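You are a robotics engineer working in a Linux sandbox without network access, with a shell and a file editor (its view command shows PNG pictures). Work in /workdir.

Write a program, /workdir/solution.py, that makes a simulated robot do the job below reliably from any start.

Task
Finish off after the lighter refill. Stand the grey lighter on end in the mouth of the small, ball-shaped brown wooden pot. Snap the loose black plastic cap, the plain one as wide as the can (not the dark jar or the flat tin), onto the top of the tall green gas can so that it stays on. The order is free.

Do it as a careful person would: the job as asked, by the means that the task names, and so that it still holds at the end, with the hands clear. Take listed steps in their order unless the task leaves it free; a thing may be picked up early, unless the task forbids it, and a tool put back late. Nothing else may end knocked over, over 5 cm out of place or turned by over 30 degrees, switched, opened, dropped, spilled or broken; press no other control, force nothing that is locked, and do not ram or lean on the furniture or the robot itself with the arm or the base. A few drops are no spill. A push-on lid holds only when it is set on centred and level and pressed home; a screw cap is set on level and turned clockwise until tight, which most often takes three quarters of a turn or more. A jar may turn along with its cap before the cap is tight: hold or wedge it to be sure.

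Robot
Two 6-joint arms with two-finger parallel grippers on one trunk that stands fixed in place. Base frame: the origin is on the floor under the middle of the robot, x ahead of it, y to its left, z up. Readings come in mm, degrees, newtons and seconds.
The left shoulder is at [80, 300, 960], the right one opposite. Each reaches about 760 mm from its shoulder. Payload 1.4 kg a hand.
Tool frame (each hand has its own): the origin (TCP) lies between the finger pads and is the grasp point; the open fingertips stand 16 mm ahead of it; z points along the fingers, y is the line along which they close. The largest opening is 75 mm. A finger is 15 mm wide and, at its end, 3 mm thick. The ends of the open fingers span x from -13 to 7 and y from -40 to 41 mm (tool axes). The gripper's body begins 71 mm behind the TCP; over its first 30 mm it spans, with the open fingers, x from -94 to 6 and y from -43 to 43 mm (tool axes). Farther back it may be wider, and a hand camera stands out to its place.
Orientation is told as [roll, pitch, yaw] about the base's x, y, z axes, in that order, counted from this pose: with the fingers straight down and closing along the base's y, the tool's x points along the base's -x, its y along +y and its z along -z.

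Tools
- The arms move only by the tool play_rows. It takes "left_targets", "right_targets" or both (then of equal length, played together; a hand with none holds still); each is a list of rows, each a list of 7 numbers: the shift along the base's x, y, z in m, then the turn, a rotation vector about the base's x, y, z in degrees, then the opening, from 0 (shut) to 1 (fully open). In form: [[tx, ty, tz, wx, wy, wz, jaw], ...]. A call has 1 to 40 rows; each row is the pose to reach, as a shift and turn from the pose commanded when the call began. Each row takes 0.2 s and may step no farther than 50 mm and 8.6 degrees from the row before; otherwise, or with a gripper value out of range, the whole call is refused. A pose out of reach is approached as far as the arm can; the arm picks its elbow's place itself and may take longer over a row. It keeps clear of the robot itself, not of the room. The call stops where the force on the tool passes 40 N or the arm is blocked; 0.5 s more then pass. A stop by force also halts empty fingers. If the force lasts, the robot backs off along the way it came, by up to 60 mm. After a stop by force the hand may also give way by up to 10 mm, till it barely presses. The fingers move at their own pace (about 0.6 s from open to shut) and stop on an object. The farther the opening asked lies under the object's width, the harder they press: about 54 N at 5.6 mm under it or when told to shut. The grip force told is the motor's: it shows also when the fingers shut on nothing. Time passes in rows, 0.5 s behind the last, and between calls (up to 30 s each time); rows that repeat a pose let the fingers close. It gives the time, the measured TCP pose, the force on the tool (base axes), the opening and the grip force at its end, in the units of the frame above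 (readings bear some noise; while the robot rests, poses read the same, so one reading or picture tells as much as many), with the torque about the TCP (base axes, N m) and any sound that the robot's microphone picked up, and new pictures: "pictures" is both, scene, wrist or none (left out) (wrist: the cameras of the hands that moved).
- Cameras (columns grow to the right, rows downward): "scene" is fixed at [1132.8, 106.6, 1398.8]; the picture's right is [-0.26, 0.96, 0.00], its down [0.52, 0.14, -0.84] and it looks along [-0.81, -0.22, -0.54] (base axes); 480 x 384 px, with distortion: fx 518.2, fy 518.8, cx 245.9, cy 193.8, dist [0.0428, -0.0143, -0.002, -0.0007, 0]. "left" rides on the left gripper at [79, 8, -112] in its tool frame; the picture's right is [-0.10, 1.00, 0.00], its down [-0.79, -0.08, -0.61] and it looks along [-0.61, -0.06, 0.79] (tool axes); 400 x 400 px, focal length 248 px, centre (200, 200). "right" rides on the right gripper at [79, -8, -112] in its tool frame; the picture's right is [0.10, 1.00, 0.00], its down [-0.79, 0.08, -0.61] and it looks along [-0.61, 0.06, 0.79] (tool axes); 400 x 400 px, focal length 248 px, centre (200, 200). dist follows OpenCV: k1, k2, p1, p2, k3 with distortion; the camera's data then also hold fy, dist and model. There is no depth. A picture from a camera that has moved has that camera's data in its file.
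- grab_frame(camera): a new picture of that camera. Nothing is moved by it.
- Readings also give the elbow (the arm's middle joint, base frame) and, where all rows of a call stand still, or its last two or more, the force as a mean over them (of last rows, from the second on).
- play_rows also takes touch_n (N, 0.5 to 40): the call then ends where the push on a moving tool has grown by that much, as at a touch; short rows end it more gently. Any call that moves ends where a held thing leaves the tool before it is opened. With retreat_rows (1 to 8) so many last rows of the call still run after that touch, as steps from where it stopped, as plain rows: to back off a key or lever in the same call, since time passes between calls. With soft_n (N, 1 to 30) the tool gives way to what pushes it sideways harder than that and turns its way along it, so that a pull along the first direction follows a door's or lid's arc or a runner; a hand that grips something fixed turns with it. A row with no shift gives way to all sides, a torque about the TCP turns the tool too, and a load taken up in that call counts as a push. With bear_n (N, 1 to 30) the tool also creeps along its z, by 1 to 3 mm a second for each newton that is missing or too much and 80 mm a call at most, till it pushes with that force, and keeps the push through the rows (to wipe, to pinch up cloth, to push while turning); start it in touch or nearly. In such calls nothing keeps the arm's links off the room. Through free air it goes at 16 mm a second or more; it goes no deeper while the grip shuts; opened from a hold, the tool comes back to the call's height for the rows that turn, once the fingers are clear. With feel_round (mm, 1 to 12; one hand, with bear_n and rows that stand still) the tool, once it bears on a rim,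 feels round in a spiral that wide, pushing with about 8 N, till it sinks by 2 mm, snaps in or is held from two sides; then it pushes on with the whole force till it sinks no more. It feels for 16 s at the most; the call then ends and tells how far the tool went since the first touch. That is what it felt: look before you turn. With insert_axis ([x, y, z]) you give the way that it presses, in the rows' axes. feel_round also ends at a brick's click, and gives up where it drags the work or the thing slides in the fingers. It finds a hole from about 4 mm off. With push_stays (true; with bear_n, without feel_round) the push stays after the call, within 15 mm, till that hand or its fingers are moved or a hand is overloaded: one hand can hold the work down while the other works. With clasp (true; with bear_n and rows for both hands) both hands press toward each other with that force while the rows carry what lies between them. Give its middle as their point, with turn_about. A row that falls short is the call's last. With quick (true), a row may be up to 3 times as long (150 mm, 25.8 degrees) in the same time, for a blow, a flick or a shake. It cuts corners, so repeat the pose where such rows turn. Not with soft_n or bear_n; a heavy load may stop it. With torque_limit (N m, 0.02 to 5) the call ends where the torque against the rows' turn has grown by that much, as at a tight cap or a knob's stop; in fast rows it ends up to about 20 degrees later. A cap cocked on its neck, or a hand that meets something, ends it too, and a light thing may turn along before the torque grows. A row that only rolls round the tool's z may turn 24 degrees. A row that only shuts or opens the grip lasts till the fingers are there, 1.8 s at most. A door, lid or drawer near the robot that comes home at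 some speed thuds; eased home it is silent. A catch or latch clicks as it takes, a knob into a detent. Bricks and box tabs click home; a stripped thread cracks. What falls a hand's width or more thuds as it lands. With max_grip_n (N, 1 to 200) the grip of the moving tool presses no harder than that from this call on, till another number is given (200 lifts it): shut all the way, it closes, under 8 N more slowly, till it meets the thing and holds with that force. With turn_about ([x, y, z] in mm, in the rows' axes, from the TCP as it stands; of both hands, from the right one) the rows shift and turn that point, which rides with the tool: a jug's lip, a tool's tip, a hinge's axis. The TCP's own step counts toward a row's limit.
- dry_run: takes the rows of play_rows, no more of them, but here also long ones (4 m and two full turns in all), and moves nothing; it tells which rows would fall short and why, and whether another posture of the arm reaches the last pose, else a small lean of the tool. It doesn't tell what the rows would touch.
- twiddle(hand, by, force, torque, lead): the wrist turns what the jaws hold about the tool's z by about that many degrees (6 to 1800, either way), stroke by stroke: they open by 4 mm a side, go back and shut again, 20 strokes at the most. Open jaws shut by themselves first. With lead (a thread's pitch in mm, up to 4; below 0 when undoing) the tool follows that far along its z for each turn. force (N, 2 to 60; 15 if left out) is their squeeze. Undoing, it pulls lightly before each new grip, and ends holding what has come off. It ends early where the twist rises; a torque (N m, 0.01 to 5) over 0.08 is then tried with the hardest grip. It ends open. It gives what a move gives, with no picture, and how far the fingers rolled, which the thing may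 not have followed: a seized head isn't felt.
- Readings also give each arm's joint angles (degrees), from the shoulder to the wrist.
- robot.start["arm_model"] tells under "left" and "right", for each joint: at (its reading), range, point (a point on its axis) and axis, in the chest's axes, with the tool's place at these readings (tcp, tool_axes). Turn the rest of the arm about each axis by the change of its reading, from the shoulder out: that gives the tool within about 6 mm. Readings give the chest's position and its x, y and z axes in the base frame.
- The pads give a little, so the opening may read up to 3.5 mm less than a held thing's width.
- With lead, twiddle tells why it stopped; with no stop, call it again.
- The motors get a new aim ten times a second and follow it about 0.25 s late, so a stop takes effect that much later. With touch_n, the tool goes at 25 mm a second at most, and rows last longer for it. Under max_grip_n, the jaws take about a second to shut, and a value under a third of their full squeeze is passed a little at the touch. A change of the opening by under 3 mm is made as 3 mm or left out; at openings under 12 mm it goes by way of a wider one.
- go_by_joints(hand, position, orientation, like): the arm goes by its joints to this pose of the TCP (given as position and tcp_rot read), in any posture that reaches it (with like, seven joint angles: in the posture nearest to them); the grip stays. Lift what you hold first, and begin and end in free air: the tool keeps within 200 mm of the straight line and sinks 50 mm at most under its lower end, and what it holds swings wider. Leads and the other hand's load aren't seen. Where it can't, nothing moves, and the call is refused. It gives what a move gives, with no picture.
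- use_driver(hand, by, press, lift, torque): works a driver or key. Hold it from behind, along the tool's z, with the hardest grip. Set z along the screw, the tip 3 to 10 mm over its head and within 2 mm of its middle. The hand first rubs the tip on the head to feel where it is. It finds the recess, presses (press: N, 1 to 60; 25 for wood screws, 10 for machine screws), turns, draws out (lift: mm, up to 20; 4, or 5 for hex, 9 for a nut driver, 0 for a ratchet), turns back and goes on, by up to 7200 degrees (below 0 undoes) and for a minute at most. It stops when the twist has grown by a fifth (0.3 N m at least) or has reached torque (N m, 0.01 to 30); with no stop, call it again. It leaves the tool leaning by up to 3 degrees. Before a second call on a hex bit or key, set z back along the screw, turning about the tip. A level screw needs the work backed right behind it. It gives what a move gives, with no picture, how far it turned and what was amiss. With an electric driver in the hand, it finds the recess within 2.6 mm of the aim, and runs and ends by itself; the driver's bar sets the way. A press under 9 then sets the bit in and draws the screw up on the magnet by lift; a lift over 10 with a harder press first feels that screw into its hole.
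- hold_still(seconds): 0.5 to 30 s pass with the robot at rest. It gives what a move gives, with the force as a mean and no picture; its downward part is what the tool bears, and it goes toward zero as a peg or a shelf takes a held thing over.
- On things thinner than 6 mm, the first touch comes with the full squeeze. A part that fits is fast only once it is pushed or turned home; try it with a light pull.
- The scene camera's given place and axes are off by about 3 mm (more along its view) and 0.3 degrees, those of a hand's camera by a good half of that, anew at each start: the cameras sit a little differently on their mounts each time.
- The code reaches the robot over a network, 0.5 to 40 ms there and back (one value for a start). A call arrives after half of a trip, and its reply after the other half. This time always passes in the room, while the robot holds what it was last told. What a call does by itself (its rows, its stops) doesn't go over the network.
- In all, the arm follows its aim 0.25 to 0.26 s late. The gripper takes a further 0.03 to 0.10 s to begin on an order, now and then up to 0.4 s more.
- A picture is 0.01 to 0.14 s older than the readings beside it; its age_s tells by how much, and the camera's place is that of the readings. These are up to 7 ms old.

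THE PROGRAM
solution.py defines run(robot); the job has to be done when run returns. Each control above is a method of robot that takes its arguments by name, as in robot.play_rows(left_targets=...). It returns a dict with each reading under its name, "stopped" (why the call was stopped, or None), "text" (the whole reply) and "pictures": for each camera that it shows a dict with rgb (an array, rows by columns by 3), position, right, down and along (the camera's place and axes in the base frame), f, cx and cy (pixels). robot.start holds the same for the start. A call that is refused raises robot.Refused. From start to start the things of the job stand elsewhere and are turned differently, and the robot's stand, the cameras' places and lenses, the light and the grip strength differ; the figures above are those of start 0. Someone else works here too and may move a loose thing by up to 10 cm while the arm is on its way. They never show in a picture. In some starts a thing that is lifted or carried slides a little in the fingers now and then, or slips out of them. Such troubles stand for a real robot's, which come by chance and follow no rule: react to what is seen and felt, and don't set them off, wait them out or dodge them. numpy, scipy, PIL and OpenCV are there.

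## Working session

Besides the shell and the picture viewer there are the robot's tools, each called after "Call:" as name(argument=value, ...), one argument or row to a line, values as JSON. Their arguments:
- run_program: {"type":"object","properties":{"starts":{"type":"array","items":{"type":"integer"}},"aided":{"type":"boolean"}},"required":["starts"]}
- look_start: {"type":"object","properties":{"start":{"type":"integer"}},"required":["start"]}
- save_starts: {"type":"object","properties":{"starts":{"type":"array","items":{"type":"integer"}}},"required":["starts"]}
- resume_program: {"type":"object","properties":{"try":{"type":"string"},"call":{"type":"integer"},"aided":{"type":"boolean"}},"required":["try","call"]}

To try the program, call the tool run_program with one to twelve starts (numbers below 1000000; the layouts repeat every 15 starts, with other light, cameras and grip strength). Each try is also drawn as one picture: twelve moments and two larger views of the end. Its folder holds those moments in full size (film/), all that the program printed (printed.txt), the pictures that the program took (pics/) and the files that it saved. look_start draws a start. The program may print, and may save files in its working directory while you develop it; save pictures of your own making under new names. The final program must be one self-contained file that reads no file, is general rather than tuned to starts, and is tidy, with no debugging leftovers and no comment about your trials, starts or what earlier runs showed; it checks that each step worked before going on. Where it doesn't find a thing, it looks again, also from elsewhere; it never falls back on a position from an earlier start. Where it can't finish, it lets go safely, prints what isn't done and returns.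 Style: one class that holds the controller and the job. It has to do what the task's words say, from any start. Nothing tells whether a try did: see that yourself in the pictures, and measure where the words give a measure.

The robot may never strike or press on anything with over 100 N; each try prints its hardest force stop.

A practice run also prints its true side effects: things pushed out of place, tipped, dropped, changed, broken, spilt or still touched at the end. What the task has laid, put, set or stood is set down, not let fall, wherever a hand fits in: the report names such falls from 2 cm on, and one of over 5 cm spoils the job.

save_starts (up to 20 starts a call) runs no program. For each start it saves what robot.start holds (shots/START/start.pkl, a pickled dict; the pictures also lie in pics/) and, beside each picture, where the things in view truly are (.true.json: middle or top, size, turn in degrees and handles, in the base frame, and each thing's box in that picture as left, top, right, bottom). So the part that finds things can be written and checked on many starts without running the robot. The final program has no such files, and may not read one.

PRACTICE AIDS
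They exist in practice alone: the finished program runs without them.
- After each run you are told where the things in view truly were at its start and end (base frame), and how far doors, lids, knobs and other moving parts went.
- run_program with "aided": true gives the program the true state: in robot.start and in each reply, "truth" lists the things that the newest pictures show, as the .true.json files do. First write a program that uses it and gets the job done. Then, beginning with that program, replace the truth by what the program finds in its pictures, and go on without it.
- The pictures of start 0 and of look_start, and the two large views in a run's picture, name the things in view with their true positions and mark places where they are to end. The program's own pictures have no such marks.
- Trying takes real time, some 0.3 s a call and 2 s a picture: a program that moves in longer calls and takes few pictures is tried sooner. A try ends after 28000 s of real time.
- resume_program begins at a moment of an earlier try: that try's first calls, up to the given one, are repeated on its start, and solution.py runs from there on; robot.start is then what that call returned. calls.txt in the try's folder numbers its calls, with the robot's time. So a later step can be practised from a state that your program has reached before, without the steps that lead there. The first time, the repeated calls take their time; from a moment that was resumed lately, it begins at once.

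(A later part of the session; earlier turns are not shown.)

Call:
run_program(
  starts=[643611,822789,406534,524677,28273,565022,746813,90476],
)

```text
start 643611: the program ran to its end; ended at 208 s after 117 calls; force stops 0; side effects: none; picture: runs/072_start643611/film.png
truly, at the start (base frame, mm): pocket lighter middle [478.0, 45.0, 768.0], turned -85.0 degrees; small wooden pot middle [681.0, -198.0, 784.0], turned 80.0 degrees; butane can middle [499.0, 113.0, 857.0], turned -75.0 degrees; square file middle [433.0, 267.0, 763.0], turned -65.0 degrees; mechanical pencil middle [499.0, 219.0, 764.0], turned -48.0 degrees; steel micro spatula middle [465.0, 155.0, 762.0], turned 6.0 degrees; stubby screwdriver middle [562.0, 221.0, 770.0], turned 14.0 degrees; ballpoint pen middle [566.0, 215.0, 765.0], turned -94.0 degrees; clipper lever middle [604.0, 291.0, 767.0], turned to -0.0 degrees (shut 0.0, open 360.0); nail clipper middle [605.0, 293.0, 765.0], turned -109.0 degrees; brass spacer middle [618.0, 331.0, 764.0], turned 16.0 degrees; thick filling nozzle middle [450.0, 78.0, 767.0], turned 0.0 degrees; chewing gum pack middle [617.0, 234.0, 764.0], turned -39.0 degrees; splitter lead middle [580.0, 142.0, 764.0]; splitter lead middle [588.0, 138.0, 764.0]; splitter socket middle [552.0, 97.0, 765.0], turned 82.0 degrees
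truly, at the end (base frame, mm): pocket lighter middle [679.0, -198.0, 804.0], turned -78.0 degrees; small wooden pot middle [681.0, -198.0, 784.0], turned 80.0 degrees; butane can middle [500.0, 114.0, 857.0], turned -75.0 degrees; can cap middle [500.0, 114.0, 959.0], turned 9.0 degrees; mechanical pencil middle [499.0, 219.0, 764.0], turned -48.0 degrees; stubby screwdriver middle [562.0, 221.0, 770.0], turned 14.0 degrees; ballpoint pen middle [566.0, 215.0, 765.0], turned -94.0 degrees; clipper lever middle [604.0, 291.0, 767.0], turned to -0.0 degrees (shut 0.0, open 360.0); splitter lead middle [580.0, 142.0, 764.0]; nail clipper middle [605.0, 293.0, 765.0], turned -109.0 degrees; splitter socket middle [552.0, 97.0, 765.0], turned 82.0 degrees; paper tissue strip middle [480.0, 26.0, 761.0], its own corners [[428.0, -143.0, 760.0], [523.0, -143.0, 760.0], [545.0, 195.0, 772.0], [441.0, 179.0, 763.0]], 100% lying open; splitter lead middle [588.0, 138.0, 764.0]; chewing gum pack middle [617.0, 234.0, 764.0], turned -39.0 degrees; splitter socket middle [565.0, 95.0, 765.0], turned 88.0 degrees; thin gold ring middle [583.0, 118.0, 762.0], turned 19.0 degrees
truly, parts that move: clipper lever turns from 0 (shut) to 360 (open) degrees: -0 at the start, -0 to -0 on the way, -0 at the end; gas lever slides from 0 (shut) to 3 (open) mm: -0 at the start, -0 to -0 on the way, -0 at the end; spark wheel turns from 0 (shut) to 360 (open) degrees: 0 at the start, 0 to 0 on the way, 0 at the end; valve stem slides from 0 (shut) to 2 (open) mm: -0 at the start, -0 to -0 on the way, -0 at the end; torch button slides from 0 (shut) to 2 (open) mm: -0 at the start, -0 to -0 on the way, -0 at the end

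start 822789: the program ran to its end; ended at 206 s after 108 calls; force stops 0; side effects: none; picture: runs/072_start822789/film.png
truly, at the start (base frame, mm): pocket lighter middle [478.0, 45.0, 768.0], turned -85.0 degrees; small wooden pot middle [572.0, -202.0, 784.0], turned -33.0 degrees; butane can middle [499.0, 113.0, 857.0], turned -75.0 degrees; square file middle [433.0, 267.0, 763.0], turned -65.0 degrees; mechanical pencil middle [499.0, 219.0, 764.0], turned -48.0 degrees; steel micro spatula middle [465.0, 155.0, 762.0], turned 6.0 degrees; stubby screwdriver middle [562.0, 221.0, 770.0], turned 14.0 degrees; ballpoint pen middle [566.0, 215.0, 765.0], turned -94.0 degrees; clipper lever middle [604.0, 291.0, 767.0], turned to -0.0 degrees (shut 0.0, open 360.0); nail clipper middle [605.0, 293.0, 765.0], turned -109.0 degrees; brass spacer middle [618.0, 331.0, 764.0], turned 16.0 degrees; thick filling nozzle middle [450.0, 78.0, 767.0], turned 0.0 degrees; chewing gum pack middle [617.0, 234.0, 764.0], turned -39.0 degrees; splitter lead middle [580.0, 142.0, 764.0]; splitter lead middle [588.0, 138.0, 764.0]; splitter socket middle [552.0, 97.0, 765.0], turned 82.0 degrees
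truly, at the end (base frame, mm): pocket lighter middle [572.0, -204.0, 804.0], turned -76.0 degrees; small wooden pot middle [572.0, -202.0, 784.0], turned -33.0 degrees; butane can middle [500.0, 116.0, 857.0], turned -75.0 degrees; can cap middle [500.0, 116.0, 959.0], turned 11.0 degrees; square file middle [433.0, 267.0, 763.0], turned -65.0 degrees; mechanical pencil middle [499.0, 219.0, 764.0], turned -48.0 degrees; spark wheel middle [573.0, -206.0, 843.0], turned to 0.0 degrees (shut 0.0, open 360.0); stubby screwdriver middle [562.0, 221.0, 770.0], turned 14.0 degrees; thick filling nozzle middle [451.0, 77.0, 767.0], turned 5.0 degrees; ballpoint pen middle [566.0, 215.0, 765.0], turned -94.0 degrees; clipper lever middle [604.0, 291.0, 767.0], turned to -0.0 degrees (shut 0.0, open 360.0); nail clipper middle [605.0, 293.0, 765.0], turned -109.0 degrees; splitter lead middle [580.0, 142.0, 764.0]; splitter socket middle [552.0, 97.0, 765.0], turned 82.0 degrees; paper tissue strip middle [482.0, 24.0, 761.0], its own corners [[432.0, -145.0, 760.0], [527.0, -144.0, 760.0], [545.0, 194.0, 772.0], [441.0, 178.0, 763.0]], 100% lying open; splitter lead middle [588.0, 138.0, 764.0]
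truly, parts that move: clipper lever turns from 0 (shut) to 360 (open) degrees: -0 at the start, -0 to -0 on the way, -0 at the end; gas lever slides from 0 (shut) to 3 (open) mm: -0 at the start, -0 to -0 on the way, -0 at the end; torch button slides from 0 (shut) to 2 (open) mm: -0 at the start, -0 to -0 on the way, -0 at the end; spark wheel turns from 0 (shut) to 360 (open) degrees: 0 at the start, 0 to 0 on the way, 0 at the end; valve stem slides from 0 (shut) to 2 (open) mm: -0 at the start, -0 to -0 on the way, -0 at the end

start 406534: the program ran to its end; ended at 270 s after 149 calls; force stops 0; side effects: none; picture: runs/072_start406534/film.png
truly, at the start (base frame, mm): pocket lighter middle [478.0, 45.0, 768.0], turned -85.0 degrees; small wooden pot middle [501.0, -195.0, 784.0], turned -97.0 degrees; butane can middle [499.0, 113.0, 857.0], turned -75.0 degrees; square file middle [433.0, 267.0, 763.0], turned -65.0 degrees; mechanical pencil middle [499.0, 219.0, 764.0], turned -48.0 degrees; steel micro spatula middle [465.0, 155.0, 762.0], turned 6.0 degrees; stubby screwdriver middle [562.0, 221.0, 770.0], turned 14.0 degrees; ballpoint pen middle [566.0, 215.0, 765.0], turned -94.0 degrees; clipper lever middle [604.0, 291.0, 767.0], turned to -0.0 degrees (shut 0.0, open 360.0); nail clipper middle [605.0, 293.0, 765.0], turned -109.0 degrees; brass spacer middle [618.0, 331.0, 764.0], turned 16.0 degrees; thick filling nozzle middle [450.0, 78.0, 767.0], turned 0.0 degrees; chewing gum pack middle [617.0, 234.0, 764.0], turned -39.0 degrees; splitter lead middle [580.0, 142.0, 764.0]; splitter lead middle [588.0, 138.0, 764.0]; splitter socket middle [552.0, 97.0, 765.0], turned 82.0 degrees
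truly, at the end (base frame, mm): pocket lighter middle [501.0, -195.0, 804.0], turned -72.0 degrees; small wooden pot middle [501.0, -195.0, 784.0], turned -97.0 degrees; butane can middle [501.0, 117.0, 857.0], turned -74.0 degrees; spark wheel middle [501.0, -197.0, 843.0], turned to 0.0 degrees (shut 0.0, open 360.0); gas lever middle [503.0, -203.0, 838.0], slid to -0.0 (shut 0.0, open 3.0); can cap middle [501.0, 117.0, 959.0], turned 13.0 degrees; square file middle [433.0, 267.0, 763.0], turned -65.0 degrees; mechanical pencil middle [499.0, 219.0, 764.0], turned -48.0 degrees; stubby screwdriver middle [562.0, 221.0, 770.0], turned 14.0 degrees; thick filling nozzle middle [452.0, 78.0, 767.0], turned 1.0 degrees; ballpoint pen middle [566.0, 215.0, 765.0], turned -94.0 degrees; clipper lever middle [604.0, 291.0, 767.0], turned to -0.0 degrees (shut 0.0, open 360.0); splitter lead middle [580.0, 142.0, 764.0]; nail clipper middle [605.0, 293.0, 765.0], turned -109.0 degrees; splitter socket middle [552.0, 97.0, 765.0], turned 82.0 degrees; paper tissue strip middle [482.0, 26.0, 761.0], its own corners [[431.0, -143.0, 760.0], [526.0, -142.0, 760.0], [545.0, 196.0, 773.0], [441.0, 179.0, 763.0]], 100% lying open
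truly, parts that move: clipper lever turns from 0 (shut) to 360 (open) degrees: -0 at the start, -0 to -0 on the way, -0 at the end; spark wheel turns from 0 (shut) to 360 (open) degrees: 0 at the start, 0 to 0 on the way, 0 at the end; gas lever slides from 0 (shut) to 3 (open) mm: -0 at the start, -0 to -0 on the way, -0 at the end; valve stem slides from 0 (shut) to 2 (open) mm: -0 at the start, -0 to -0 on the way, -0 at the end; torch button slides from 0 (shut) to 2 (open) mm: -0 at the start, -0 to -0 on the way, -0 at the end
Setback: the fingers missed the can.
Setback: the can is not where it was.

start 524677: the program ran to its end; ended at 275 s after 150 calls; force stops 0; side effects: none; picture: runs/072_start524677/film.png
truly, at the start (base frame, mm): pocket lighter middle [478.0, 45.0, 768.0], turned -85.0 degrees; small wooden pot middle [647.0, -277.0, 784.0], turned -46.0 degrees; butane can middle [499.0, 113.0, 857.0], turned -75.0 degrees; square file middle [433.0, 267.0, 763.0], turned -65.0 degrees; mechanical pencil middle [499.0, 219.0, 764.0], turned -48.0 degrees; steel micro spatula middle [465.0, 155.0, 762.0], turned 6.0 degrees; stubby screwdriver middle [562.0, 221.0, 770.0], turned 14.0 degrees; ballpoint pen middle [566.0, 215.0, 765.0], turned -94.0 degrees; clipper lever middle [604.0, 291.0, 767.0], turned to -0.0 degrees (shut 0.0, open 360.0); nail clipper middle [605.0, 293.0, 765.0], turned -109.0 degrees; brass spacer middle [618.0, 331.0, 764.0], turned 16.0 degrees; thick filling nozzle middle [450.0, 78.0, 767.0], turned 0.0 degrees; chewing gum pack middle [617.0, 234.0, 764.0], turned -39.0 degrees; splitter lead middle [580.0, 142.0, 764.0]; splitter socket middle [552.0, 97.0, 765.0], turned 82.0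 degrees; smoked box lid middle [682.0, 311.0, 863.0], turned to -0.0 degrees (shut 0.0, open 110.0)
truly, at the end (base frame, mm): pocket lighter middle [648.0, -275.0, 804.0], turned -82.0 degrees; small wooden pot middle [647.0, -277.0, 784.0], turned -46.0 degrees; butane can middle [505.0, 117.0, 857.0], turned -78.0 degrees; square file middle [433.0, 267.0, 763.0], turned -65.0 degrees; can cap middle [506.0, 117.0, 959.0], turned 5.0 degrees; mechanical pencil middle [499.0, 219.0, 764.0], turned -48.0 degrees; stubby screwdriver middle [562.0, 221.0, 770.0], turned 14.0 degrees; ballpoint pen middle [566.0, 215.0, 765.0], turned -94.0 degrees; clipper lever middle [604.0, 291.0, 767.0], turned to -0.0 degrees (shut 0.0, open 360.0); nail clipper middle [605.0, 293.0, 765.0], turned -109.0 degrees; splitter lead middle [580.0, 142.0, 764.0]; splitter socket middle [552.0, 97.0, 765.0], turned 82.0 degrees; paper tissue strip middle [480.0, 26.0, 761.0], its own corners [[427.0, -143.0, 760.0], [523.0, -143.0, 760.0], [545.0, 195.0, 774.0], [441.0, 180.0, 763.0]], 100% lying open; splitter lead middle [588.0, 138.0, 764.0]; chewing gum pack middle [617.0, 234.0, 764.0], turned -39.0 degrees; splitter socket middle [565.0, 95.0, 765.0], turned 88.0 degrees
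truly, parts that move: clipper lever turns from 0 (shut) to 360 (open) degrees: -0 at the start, -0 to -0 on the way, -0 at the end; smoked box lid turns from 0 (shut) to 110 (open) degrees: -0 at the start, -0 to -0 on the way, -0 at the end; gas lever slides from 0 (shut) to 3 (open) mm: -0 at the start, -0 to -0 on the way, -0 at the end; spark wheel turns from 0 (shut) to 360 (open) degrees: 0 at the start, 0 to 0 on the way, 0 at the end; valve stem slides from 0 (shut) to 2 (open) mm: -0 at the start, -0 to -0 on the way, -0 at the end; torch button slides from 0 (shut) to 2 (open) mm: -0 at the start, -0 to -0 on the way, -0 at the end; upper ear cup turns from 0 (shut) to 60 (open) degrees: -0 at the start, -0 to -0 on the way, -0 at the end
Setback: the cap does not snap.

start 28273: the program ran to its end; ended at 220 s after 122 calls; force stops 0; side effects: none; picture: runs/072_start28273/film.png
truly, at the start (base frame, mm): pocket lighter middle [528.0, 95.0, 768.0], turned -85.0 degrees; small wooden pot middle [636.0, -224.0, 784.0], turned 173.0 degrees; butane can middle [549.0, 163.0, 857.0], turned -75.0 degrees; square file middle [483.0, 317.0, 763.0], turned -65.0 degrees; steel micro spatula middle [515.0, 205.0, 762.0], turned 6.0 degrees; mechanical pencil middle [549.0, 269.0, 764.0], turned -48.0 degrees; stubby screwdriver middle [612.0, 271.0, 770.0], turned 14.0 degrees; thick filling nozzle middle [500.0, 128.0, 767.0], turned 0.0 degrees; ballpoint pen middle [616.0, 265.0, 765.0], turned -94.0 degrees; splitter lead middle [630.0, 192.0, 764.0]; clipper lever middle [654.0, 341.0, 767.0], turned to -0.0 degrees (shut 0.0, open 360.0); paper tissue strip middle [530.0, 76.0, 761.0], its own corners [[477.0, -93.0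, 760.0], [573.0, -93.0, 760.0], [595.0, 245.0, 771.0], [491.0, 229.0, 763.0]], 100% lying open; splitter socket middle [602.0, 147.0, 765.0], turned 82.0 degrees; nail clipper middle [655.0, 343.0, 765.0], turned -109.0 degrees; splitter lead middle [638.0, 188.0, 764.0]; chewing gum pack middle [667.0, 284.0, 764.0], turned -39.0 degrees
truly, at the end (base frame, mm): pocket lighter middle [635.0, -224.0, 804.0], turned -82.0 degrees; small wooden pot middle [636.0, -224.0, 784.0], turned 173.0 degrees; butane can middle [549.0, 172.0, 857.0], turned -75.0 degrees; can cap middle [549.0, 172.0, 959.0], turned 11.0 degrees; square file middle [484.0, 316.0, 763.0], turned -64.0 degrees; mechanical pencil middle [549.0, 269.0, 764.0], turned -48.0 degrees; spark wheel middle [635.0, -226.0, 843.0], turned to 0.0 degrees (shut 0.0, open 360.0); stubby screwdriver middle [612.0, 271.0, 770.0], turned 14.0 degrees; paper tissue strip middle [533.0, 76.0, 763.0], its own corners [[480.0, -92.0, 760.0], [576.0, -91.0, 760.0], [599.0, 234.0, 774.0], [496.0, 227.0, 774.0]], 100% lying open; ballpoint pen middle [616.0, 265.0, 765.0], turned -94.0 degrees; splitter socket middle [602.0, 147.0, 765.0], turned 82.0 degrees; push pin middle [540.0, 57.0, 765.0], turned 78.0 degrees; splitter lead middle [630.0, 192.0, 764.0]; splitter socket middle [615.0, 145.0, 765.0], turned 88.0 degrees; splitter lead middle [638.0, 188.0, 764.0]; thin gold ring middle [633.0, 168.0, 762.0], turned 19.0 degrees
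truly, parts that move: clipper lever turns from 0 (shut) to 360 (open) degrees: -0 at the start, -0 to -0 on the way, -0 at the end; gas lever slides from 0 (shut) to 3 (open) mm: -0 at the start, -0 to -0 on the way, -0 at the end; spark wheel turns from 0 (shut) to 360 (open) degrees: 0 at the start, 0 to 0 on the way, 0 at the end; torch button slides from 0 (shut) to 2 (open) mm: -0 at the start, -0 to -0 on the way, -0 at the end; valve stem slides from 0 (shut) to 2 (open) mm: -0 at the start, -0 to -0 on the way, -0 at the end
Setback: the way to the cap is blocked.

start 565022: the program ran to its end; ended at 480 s after 231 calls; force stops 0; side effects: none; picture: runs/072_start565022/film.png
truly, at the start (base frame, mm): pocket lighter middle [478.0, -5.0, 768.0], turned -85.0 degrees; small wooden pot middle [581.0, -265.0, 784.0], turned 71.0 degrees; butane can middle [499.0, 63.0, 857.0], turned -75.0 degrees; square file middle [433.0, 217.0, 763.0], turned -65.0 degrees; mechanical pencil middle [499.0, 169.0, 764.0], turned -48.0 degrees; steel micro spatula middle [465.0, 105.0, 762.0], turned 6.0 degrees; push pin middle [488.0, -47.0, 765.0], turned 76.0 degrees; stubby screwdriver middle [562.0, 171.0, 770.0], turned 14.0 degrees; can cap middle [600.0, -100.0, 778.0], turned 0.0 degrees; paper tissue strip middle [480.0, -24.0, 761.0], its own corners [[427.0, -193.0, 760.0], [523.0, -193.0, 760.0], [545.0, 145.0, 771.0], [441.0, 129.0, 763.0]], 100% lying open; ballpoint pen middle [566.0, 165.0, 765.0], turned -94.0 degrees; clipper lever middle [604.0, 241.0, 767.0], turned to -0.0 degrees (shut 0.0, open 360.0); nail clipper middle [605.0, 243.0, 765.0], turned -109.0 degrees; thick filling nozzle middle [450.0, 28.0,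 767.0], turned 0.0 degrees; brass spacer middle [618.0, 281.0, 764.0], turned 16.0 degrees; chewing gum pack middle [617.0, 184.0, 764.0], turned -39.0 degrees
truly, at the end (base frame, mm): pocket lighter middle [582.0, -266.0, 804.0], turned -75.0 degrees; small wooden pot middle [581.0, -265.0, 784.0], turned 71.0 degrees; butane can middle [511.0, 70.0, 857.0], turned -70.0 degrees; square file middle [433.0, 217.0, 763.0], turned -65.0 degrees; can cap middle [506.0, 73.0, 961.0], turned -13.0 degrees; mechanical pencil middle [499.0, 169.0, 764.0], turned -48.0 degrees; steel micro spatula middle [465.0, 104.0, 762.0], turned 6.0 degrees; stubby screwdriver middle [562.0, 171.0, 770.0], turned 14.0 degrees; ballpoint pen middle [566.0, 165.0, 765.0], turned -94.0 degrees; thick filling nozzle middle [457.0, 27.0, 764.0], turned 97.0 degrees; push pin middle [489.0, -46.0, 765.0], turned 73.0 degrees; paper tissue strip middle [483.0, -32.0, 762.0], its own corners [[434.0, -197.0, 760.0], [530.0, -195.0, 760.0], [547.0, 96.0, 766.0], [450.0, 118.0, 770.0]], 96% lying open; chewing gum pack middle [617.0, 184.0, 764.0], turned -39.0 degrees; splitter lead middle [580.0, 92.0, 764.0]; smoked box lid middle [682.0, 261.0, 863.0], turned to -0.0 degrees (shut 0.0, open 110.0); splitter socket middle [552.0, 47.0, 765.0], turned 82.0 degrees
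truly, parts that move: clipper lever turns from 0 (shut) to 360 (open) degrees: -0 at the start, -0 to -0 on the way, -0 at the end; torch button slides from 0 (shut) to 2 (open) mm: -0 at the start, -0 to -0 on the way, -0 at the end; gas lever slides from 0 (shut) to 3 (open) mm: -0 at the start, -0 to -0 on the way, -0 at the end; spark wheel turns from 0 (shut) to 360 (open) degrees: 0 at the start, 0 to 0 on the way, 0 at the end; valve stem slides from 0 (shut) to 2 (open) mm: -0 at the start, -0 to -0 on the way, -0 at the end; task lamp button slides from 0 (shut) to 3 (open) mm: -0 at the start, -0 to -0 on the way, -0 at the end; upper ear cup turns from 0 (shut) to 60 (open) degrees: -0 at the start, -0 to -0 on the way, -0 at the end; smoked box lid turns from 0 (shut) to 110 (open) degrees: -0 at the start, -0 to -0 on the way, -0 at the end
Setback: the way to the cap is blocked.
Setback: the cap does not snap.
Setback: the cap does not snap.
Setback: the cap does not snap.
Setback: the cap does not snap.
Setback: the cap does not snap.
Setback: the cap does not snap.
Setback: the cap does not snap.
Setback: the cap does not snap.
Not done: the cap is not snapped onto the can.

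start 746813: the program ran to its end; ended at 199 s after 111 calls; force stops 0; side effects: none; picture: runs/072_start746813/film.png
truly, at the start (base frame, mm): pocket lighter middle [478.0, 45.0, 768.0], turned -85.0 degrees; small wooden pot middle [653.0, -243.0, 784.0], turned -151.0 degrees; butane can middle [499.0, 113.0, 857.0], turned -75.0 degrees; square file middle [433.0, 267.0, 763.0], turned -65.0 degrees; mechanical pencil middle [499.0, 219.0, 764.0], turned -48.0 degrees; steel micro spatula middle [465.0, 155.0, 762.0], turned 6.0 degrees; stubby screwdriver middle [562.0, 221.0, 770.0], turned 14.0 degrees; ballpoint pen middle [566.0, 215.0, 765.0], turned -94.0 degrees; clipper lever middle [604.0, 291.0, 767.0], turned to -0.0 degrees (shut 0.0, open 360.0); nail clipper middle [605.0, 293.0, 765.0], turned -109.0 degrees; brass spacer middle [618.0, 331.0, 764.0], turned 16.0 degrees; thick filling nozzle middle [450.0, 78.0, 767.0], turned 0.0 degrees; chewing gum pack middle [617.0, 234.0, 764.0], turned -39.0 degrees; splitter lead middle [580.0, 142.0, 764.0]; splitter lead middle [588.0, 138.0, 764.0]; splitter socket middle [552.0, 97.0, 765.0], turned 82.0 degrees
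truly, at the end (base frame, mm): pocket lighter middle [654.0, -243.0, 804.0], turned -74.0 degrees; small wooden pot middle [653.0, -243.0, 784.0], turned -151.0 degrees; butane can middle [499.0, 113.0, 857.0], turned -75.0 degrees; can cap middle [499.0, 113.0, 959.0], turned 16.0 degrees; square file middle [433.0, 267.0, 763.0], turned -65.0 degrees; mechanical pencil middle [499.0, 219.0, 764.0], turned -48.0 degrees; stubby screwdriver middle [562.0, 221.0, 770.0], turned 14.0 degrees; ballpoint pen middle [566.0, 215.0, 765.0], turned -94.0 degrees; clipper lever middle [604.0, 291.0, 767.0], turned to -0.0 degrees (shut 0.0, open 360.0); splitter lead middle [580.0, 142.0, 764.0]; paper tissue strip middle [480.0, 26.0, 761.0], its own corners [[427.0, -143.0, 760.0], [523.0, -143.0, 760.0], [545.0, 195.0, 771.0], [441.0, 179.0, 763.0]], 100% lying open; splitter socket middle [552.0, 97.0, 765.0], turned 82.0 degrees; nail clipper middle [605.0, 293.0, 765.0], turned -109.0 degrees; splitter lead middle [588.0, 138.0, 764.0]; chewing gum pack middle [617.0, 234.0, 764.0], turned -39.0 degrees; splitter socket middle [565.0, 95.0, 765.0], turned 88.0 degrees
truly, parts that move: clipper lever turns from 0 (shut) to 360 (open) degrees: -0 at the start, -0 to -0 on the way, -0 at the end; gas lever slides from 0 (shut) to 3 (open) mm: -0 at the start, -0 to -0 on the way, -0 at the end; valve stem slides from 0 (shut) to 2 (open) mm: -0 at the start, -0 to -0 on the way, -0 at the end; torch button slides from 0 (shut) to 2 (open) mm: -0 at the start, -0 to -0 on the way, -0 at the end

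start 90476: the program ran to its end; ended at 254 s after 128 calls; force stops 0; side effects: none; picture: runs/072_start90476/film.png
truly, at the start (base frame, mm): pocket lighter middle [478.0, 45.0, 768.0], turned -85.0 degrees; small wooden pot middle [546.0, -257.0, 784.0], turned 24.0 degrees; butane can middle [499.0, 113.0, 857.0], turned -75.0 degrees; square file middle [433.0, 267.0, 763.0], turned -65.0 degrees; mechanical pencil middle [499.0, 219.0, 764.0], turned -48.0 degrees; steel micro spatula middle [465.0, 155.0, 762.0], turned 6.0 degrees; stubby screwdriver middle [562.0, 221.0, 770.0], turned 14.0 degrees; ballpoint pen middle [566.0, 215.0, 765.0], turned -94.0 degrees; clipper lever middle [604.0, 291.0, 767.0], turned to -0.0 degrees (shut 0.0, open 360.0); nail clipper middle [605.0, 293.0, 765.0], turned -109.0 degrees; thick filling nozzle middle [450.0, 78.0, 767.0], turned 0.0 degrees; brass spacer middle [618.0, 331.0, 764.0], turned 16.0 degrees; chewing gum pack middle [617.0, 234.0, 764.0], turned -39.0 degrees; splitter lead middle [580.0, 142.0, 764.0]; splitter lead middle [588.0, 138.0, 764.0]; splitter socket middle [552.0, 97.0, 765.0], turned 82.0 degrees
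truly, at the end (base frame, mm): pocket lighter middle [545.0, -257.0, 804.0], turned -81.0 degrees; small wooden pot middle [546.0, -257.0, 784.0], turned 24.0 degrees; butane can middle [508.0, 124.0, 857.0], turned -78.0 degrees; can cap middle [508.0, 124.0, 959.0], turned 7.0 degrees; square file middle [433.0, 267.0, 763.0], turned -65.0 degrees; spark wheel middle [545.0, -259.0, 843.0], turned to 0.0 degrees (shut 0.0, open 360.0); mechanical pencil middle [499.0, 219.0, 764.0], turned -48.0 degrees; stubby screwdriver middle [562.0, 221.0, 770.0], turned 14.0 degrees; thick filling nozzle middle [452.0, 79.0, 767.0], turned 2.0 degrees; ballpoint pen middle [566.0, 215.0, 765.0], turned -94.0 degrees; clipper lever middle [604.0, 291.0, 767.0], turned to -0.0 degrees (shut 0.0, open 360.0); nail clipper middle [605.0, 293.0, 765.0], turned -109.0 degrees; splitter lead middle [580.0, 142.0, 764.0]; splitter socket middle [552.0, 97.0, 765.0], turned 82.0 degrees; paper tissue strip middle [483.0, 28.0, 762.0], its own corners [[427.0, -140.0, 760.0], [523.0, -142.0, 760.0], [550.0, 191.0, 780.0], [447.0, 182.0, 768.0]], 100% lying open; chewing gum pack middle [617.0, 234.0, 764.0], turned -39.0 degrees
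truly, parts that move: clipper lever turns from 0 (shut) to 360 (open) degrees: -0 at the start, -0 to -0 on the way, -0 at the end; gas lever slides from 0 (shut) to 3 (open) mm: -0 at the start, -0 to -0 on the way, -0 at the end; spark wheel turns from 0 (shut) to 360 (open) degrees: 0 at the start, 0 to 0 on the way, 0 at the end; valve stem slides from 0 (shut) to 2 (open) mm: -0 at the start, -0 to -0 on the way, -0 at the end; torch button slides from 0 (shut) to 2 (open) mm: -0 at the start, -0 to -0 on the way, -0 at the end
Setback: the cap does not snap.
```

```bash
cd /workdir; ls runs | tail -12; ls runs/072_start565022 runs/072_start565022/pics; cat runs/072_start565022/printed.txt; cat runs/072_start565022/calls.txt | cut -c1-220 | tail -150
```

```text
070_start137732
070_start4
070_start7
071_start1
072_start28273
072_start406534
072_start524677
072_start565022
072_start643611
072_start746813
072_start822789
072_start90476
runs/072_start565022:
calls.txt
film
film.png
pics
printed.txt
solution.py

runs/072_start565022/pics:
000_left.json
000_left.png
000_right.json
000_right.png
000_scene.json
000_scene.png
001_scene.json
001_scene.png
004_right.json
004_right.png
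007_right.json
007_right.png
011_right.json
011_right.png
013_right.json
013_right.png
015_right.json
015_right.png
018_right.json
018_right.png
020_right.json
020_right.png
023_right.json
023_right.png
027_right.json
027_right.png
032_right.json
032_right.png
036_right.json
036_right.png
038_right.json
038_right.png
040_right.json
040_right.png
042_right.json
042_right.png
045_right.json
045_right.png
047_right.json
047_right.png
050_right.json
050_right.png
054_right.json
054_right.png
056_right.json
056_right.png
059_right.json
059_right.png
061_right.json
061_right.png
070_right.json
070_right.png
075_left.json
075_left.png
079_left.json
079_left.png
081_left.json
081_left.png
084_left.json
084_left.png
086_left.json
086_left.png
088_left.json
088_left.png
092_left.json
092_left.png
096_left.json
096_left.png
098_left.json
098_left.png
101_left.json
101_left.png
103_left.json
103_left.png
105_left.json
105_left.png
107_left.json
107_left.png
109_left.json
109_left.png
111_left.json
111_left.png
115_left.json
115_left.png
118_left.json
118_left.png
121_left.json
121_left.png
123_left.json
123_left.png
126_right.json
126_right.png
128_right.json
128_right.png
130_right.json
130_right.png
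139_left.json
139_left.png
145_left.json
145_left.png
148_left.json
148_left.png
151_left.json
151_left.png
153_left.json
153_left.png
155_right.json
155_right.png
157_right.json
157_right.png
160_right.json
160_right.png
168_left.json
168_left.png
174_left.json
174_left.png
177_left.json
177_left.png
179_left.json
179_left.png
182_right.json
182_right.png
184_right.json
184_right.png
186_right.json
186_right.png
188_right.json
188_right.png
196_left.json
196_left.png
202_left.json
202_left.png
205_left.json
205_left.png
207_left.json
207_left.png
212_left.json
212_left.png
215_left.json
215_left.png
219_left.json
219_left.png
221_left.json
221_left.png
225_left.json
225_left.png
230_left.json
230_left.png
233_left.json
233_left.png
235_left.json
235_left.png
240_left.json
240_left.png
243_left.json
243_left.png
246_left.json
246_left.png
248_left.json
248_left.png
253_left.json
253_left.png
256_left.json
256_left.png
259_left.json
259_left.png
262_left.json
262_left.png
264_left.json
264_left.png
268_left.json
268_left.png
Setback: the way to the cap is blocked.
Setback: the cap does not snap.
Setback: the cap does not snap.
Setback: the cap does not snap.
Setback: the cap does not snap.
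Setback: the cap does not snap.
Setback: the cap does not snap.
Setback: the cap does not snap.
Setback: the cap does not snap.
Not done: the cap is not snapped onto the can.
82 147.0 s grab_frame
83 148.3 s play_rows
84 148.3 s grab_frame
85 149.9 s play_rows
86 150.0 s grab_frame
87 151.3 s play_rows
88 151.3 s grab_frame
89 152.6 s play_rows
90 152.6 s grab_frame
91 154.1 s play_rows
92 154.1 s grab_frame
93 155.6 s play_rows
94 157.5 s play_rows
95 157.5 s grab_frame
96 164.2 s play_rows
97 164.3 s grab_frame
98 166.2 s play_rows
99 169.5 s play_rows
100 169.6 s grab_frame
101 172.0 s play_rows
102 172.1 s grab_frame
103 178.9 s play_rows
104 178.9 s grab_frame
105 182.0 s play_rows
106 182.0 s grab_frame
107 185.1 s play_rows
108 185.1 s grab_frame
109 186.7 s play_rows
110 189.4 s play_rows
111 190.8 s play_rows
112 195.5 s play_rows
113 200.1 s play_rows
114 202.0 s play_rows
115 202.0 s grab_frame
116 209.4 s play_rows
117 210.3 s play_rows
118 217.4 s play_rows
119 221.4 s play_rows
120 221.4 s grab_frame
121 223.0 s play_rows
122 226.7 s play_rows
123 226.7 s grab_frame
124 229.4 s play_rows
125 229.4 s grab_frame
126 230.9 s play_rows
127 230.9 s grab_frame
128 237.7 s play_rows
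129 237.7 s grab_frame
130 240.8 s play_rows
131 240.8 s grab_frame
132 243.9 s play_rows
133 243.9 s grab_frame
134 245.5 s play_rows
135 248.3 s play_rows
136 249.6 s play_rows
137 254.4 s play_rows
138 258.5 s play_rows
139 260.9 s play_rows
140 260.9 s grab_frame
141 268.2 s play_rows
142 269.1 s play_rows
143 276.0 s play_rows
144 280.3 s play_rows
145 280.4 s grab_frame
146 282.4 s play_rows
147 285.9 s play_rows
148 285.9 s grab_frame
149 288.9 s play_rows
150 288.9 s grab_frame
151 295.7 s play_rows
152 295.7 s grab_frame
153 298.8 s play_rows
154 298.8 s grab_frame
155 302.1 s play_rows
156 302.1 s grab_frame
157 303.2 s play_rows
158 303.3 s grab_frame
159 305.2 s play_rows
160 307.9 s play_rows
161 309.2 s play_rows
162 313.6 s play_rows
163 318.1 s play_rows
164 319.7 s play_rows
165 319.7 s grab_frame
166 326.9 s play_rows
167 328.1 s play_rows
168 334.9 s play_rows
169 338.9 s play_rows
170 338.9 s grab_frame
171 340.9 s play_rows
172 344.0 s play_rows
173 344.0 s grab_frame
174 347.1 s play_rows
175 347.1 s grab_frame
176 350.4 s play_rows
177 353.9 s play_rows
178 355.4 s play_rows
179 355.5 s grab_frame
180 362.8 s play_rows
181 367.2 s play_rows
182 367.2 s grab_frame
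183 369.2 s play_rows
184 372.8 s play_rows
185 372.8 s grab_frame
186 375.7 s play_rows
187 375.7 s grab_frame
188 378.9 s play_rows
189 384.6 s play_rows
190 387.0 s play_rows
191 387.0 s grab_frame
192 394.2 s play_rows
193 395.3 s play_rows
194 399.3 s play_rows
195 399.3 s grab_frame
196 401.3 s play_rows
197 404.2 s play_rows
198 404.2 s grab_frame
199 407.1 s play_rows
200 407.1 s grab_frame
201 410.4 s play_rows
202 413.8 s play_rows
203 415.3 s play_rows
204 415.3 s grab_frame
205 422.3 s play_rows
206 426.3 s play_rows
207 426.3 s grab_frame
208 428.2 s play_rows
209 431.6 s play_rows
210 431.6 s grab_frame
211 434.4 s play_rows
212 434.4 s grab_frame
213 437.8 s play_rows
214 441.1 s play_rows
215 443.1 s play_rows
216 443.1 s grab_frame
217 450.1 s play_rows
218 454.3 s play_rows
219 454.3 s grab_frame
220 456.5 s play_rows
221 459.8 s play_rows
222 459.9 s grab_frame
223 463.0 s play_rows
224 463.1 s grab_frame
225 464.5 s play_rows
226 464.5 s grab_frame
227 467.8 s play_rows
228 471.6 s play_rows
229 473.1 s play_rows
230 473.1 s grab_frame
231 480.0 s play_rows
```

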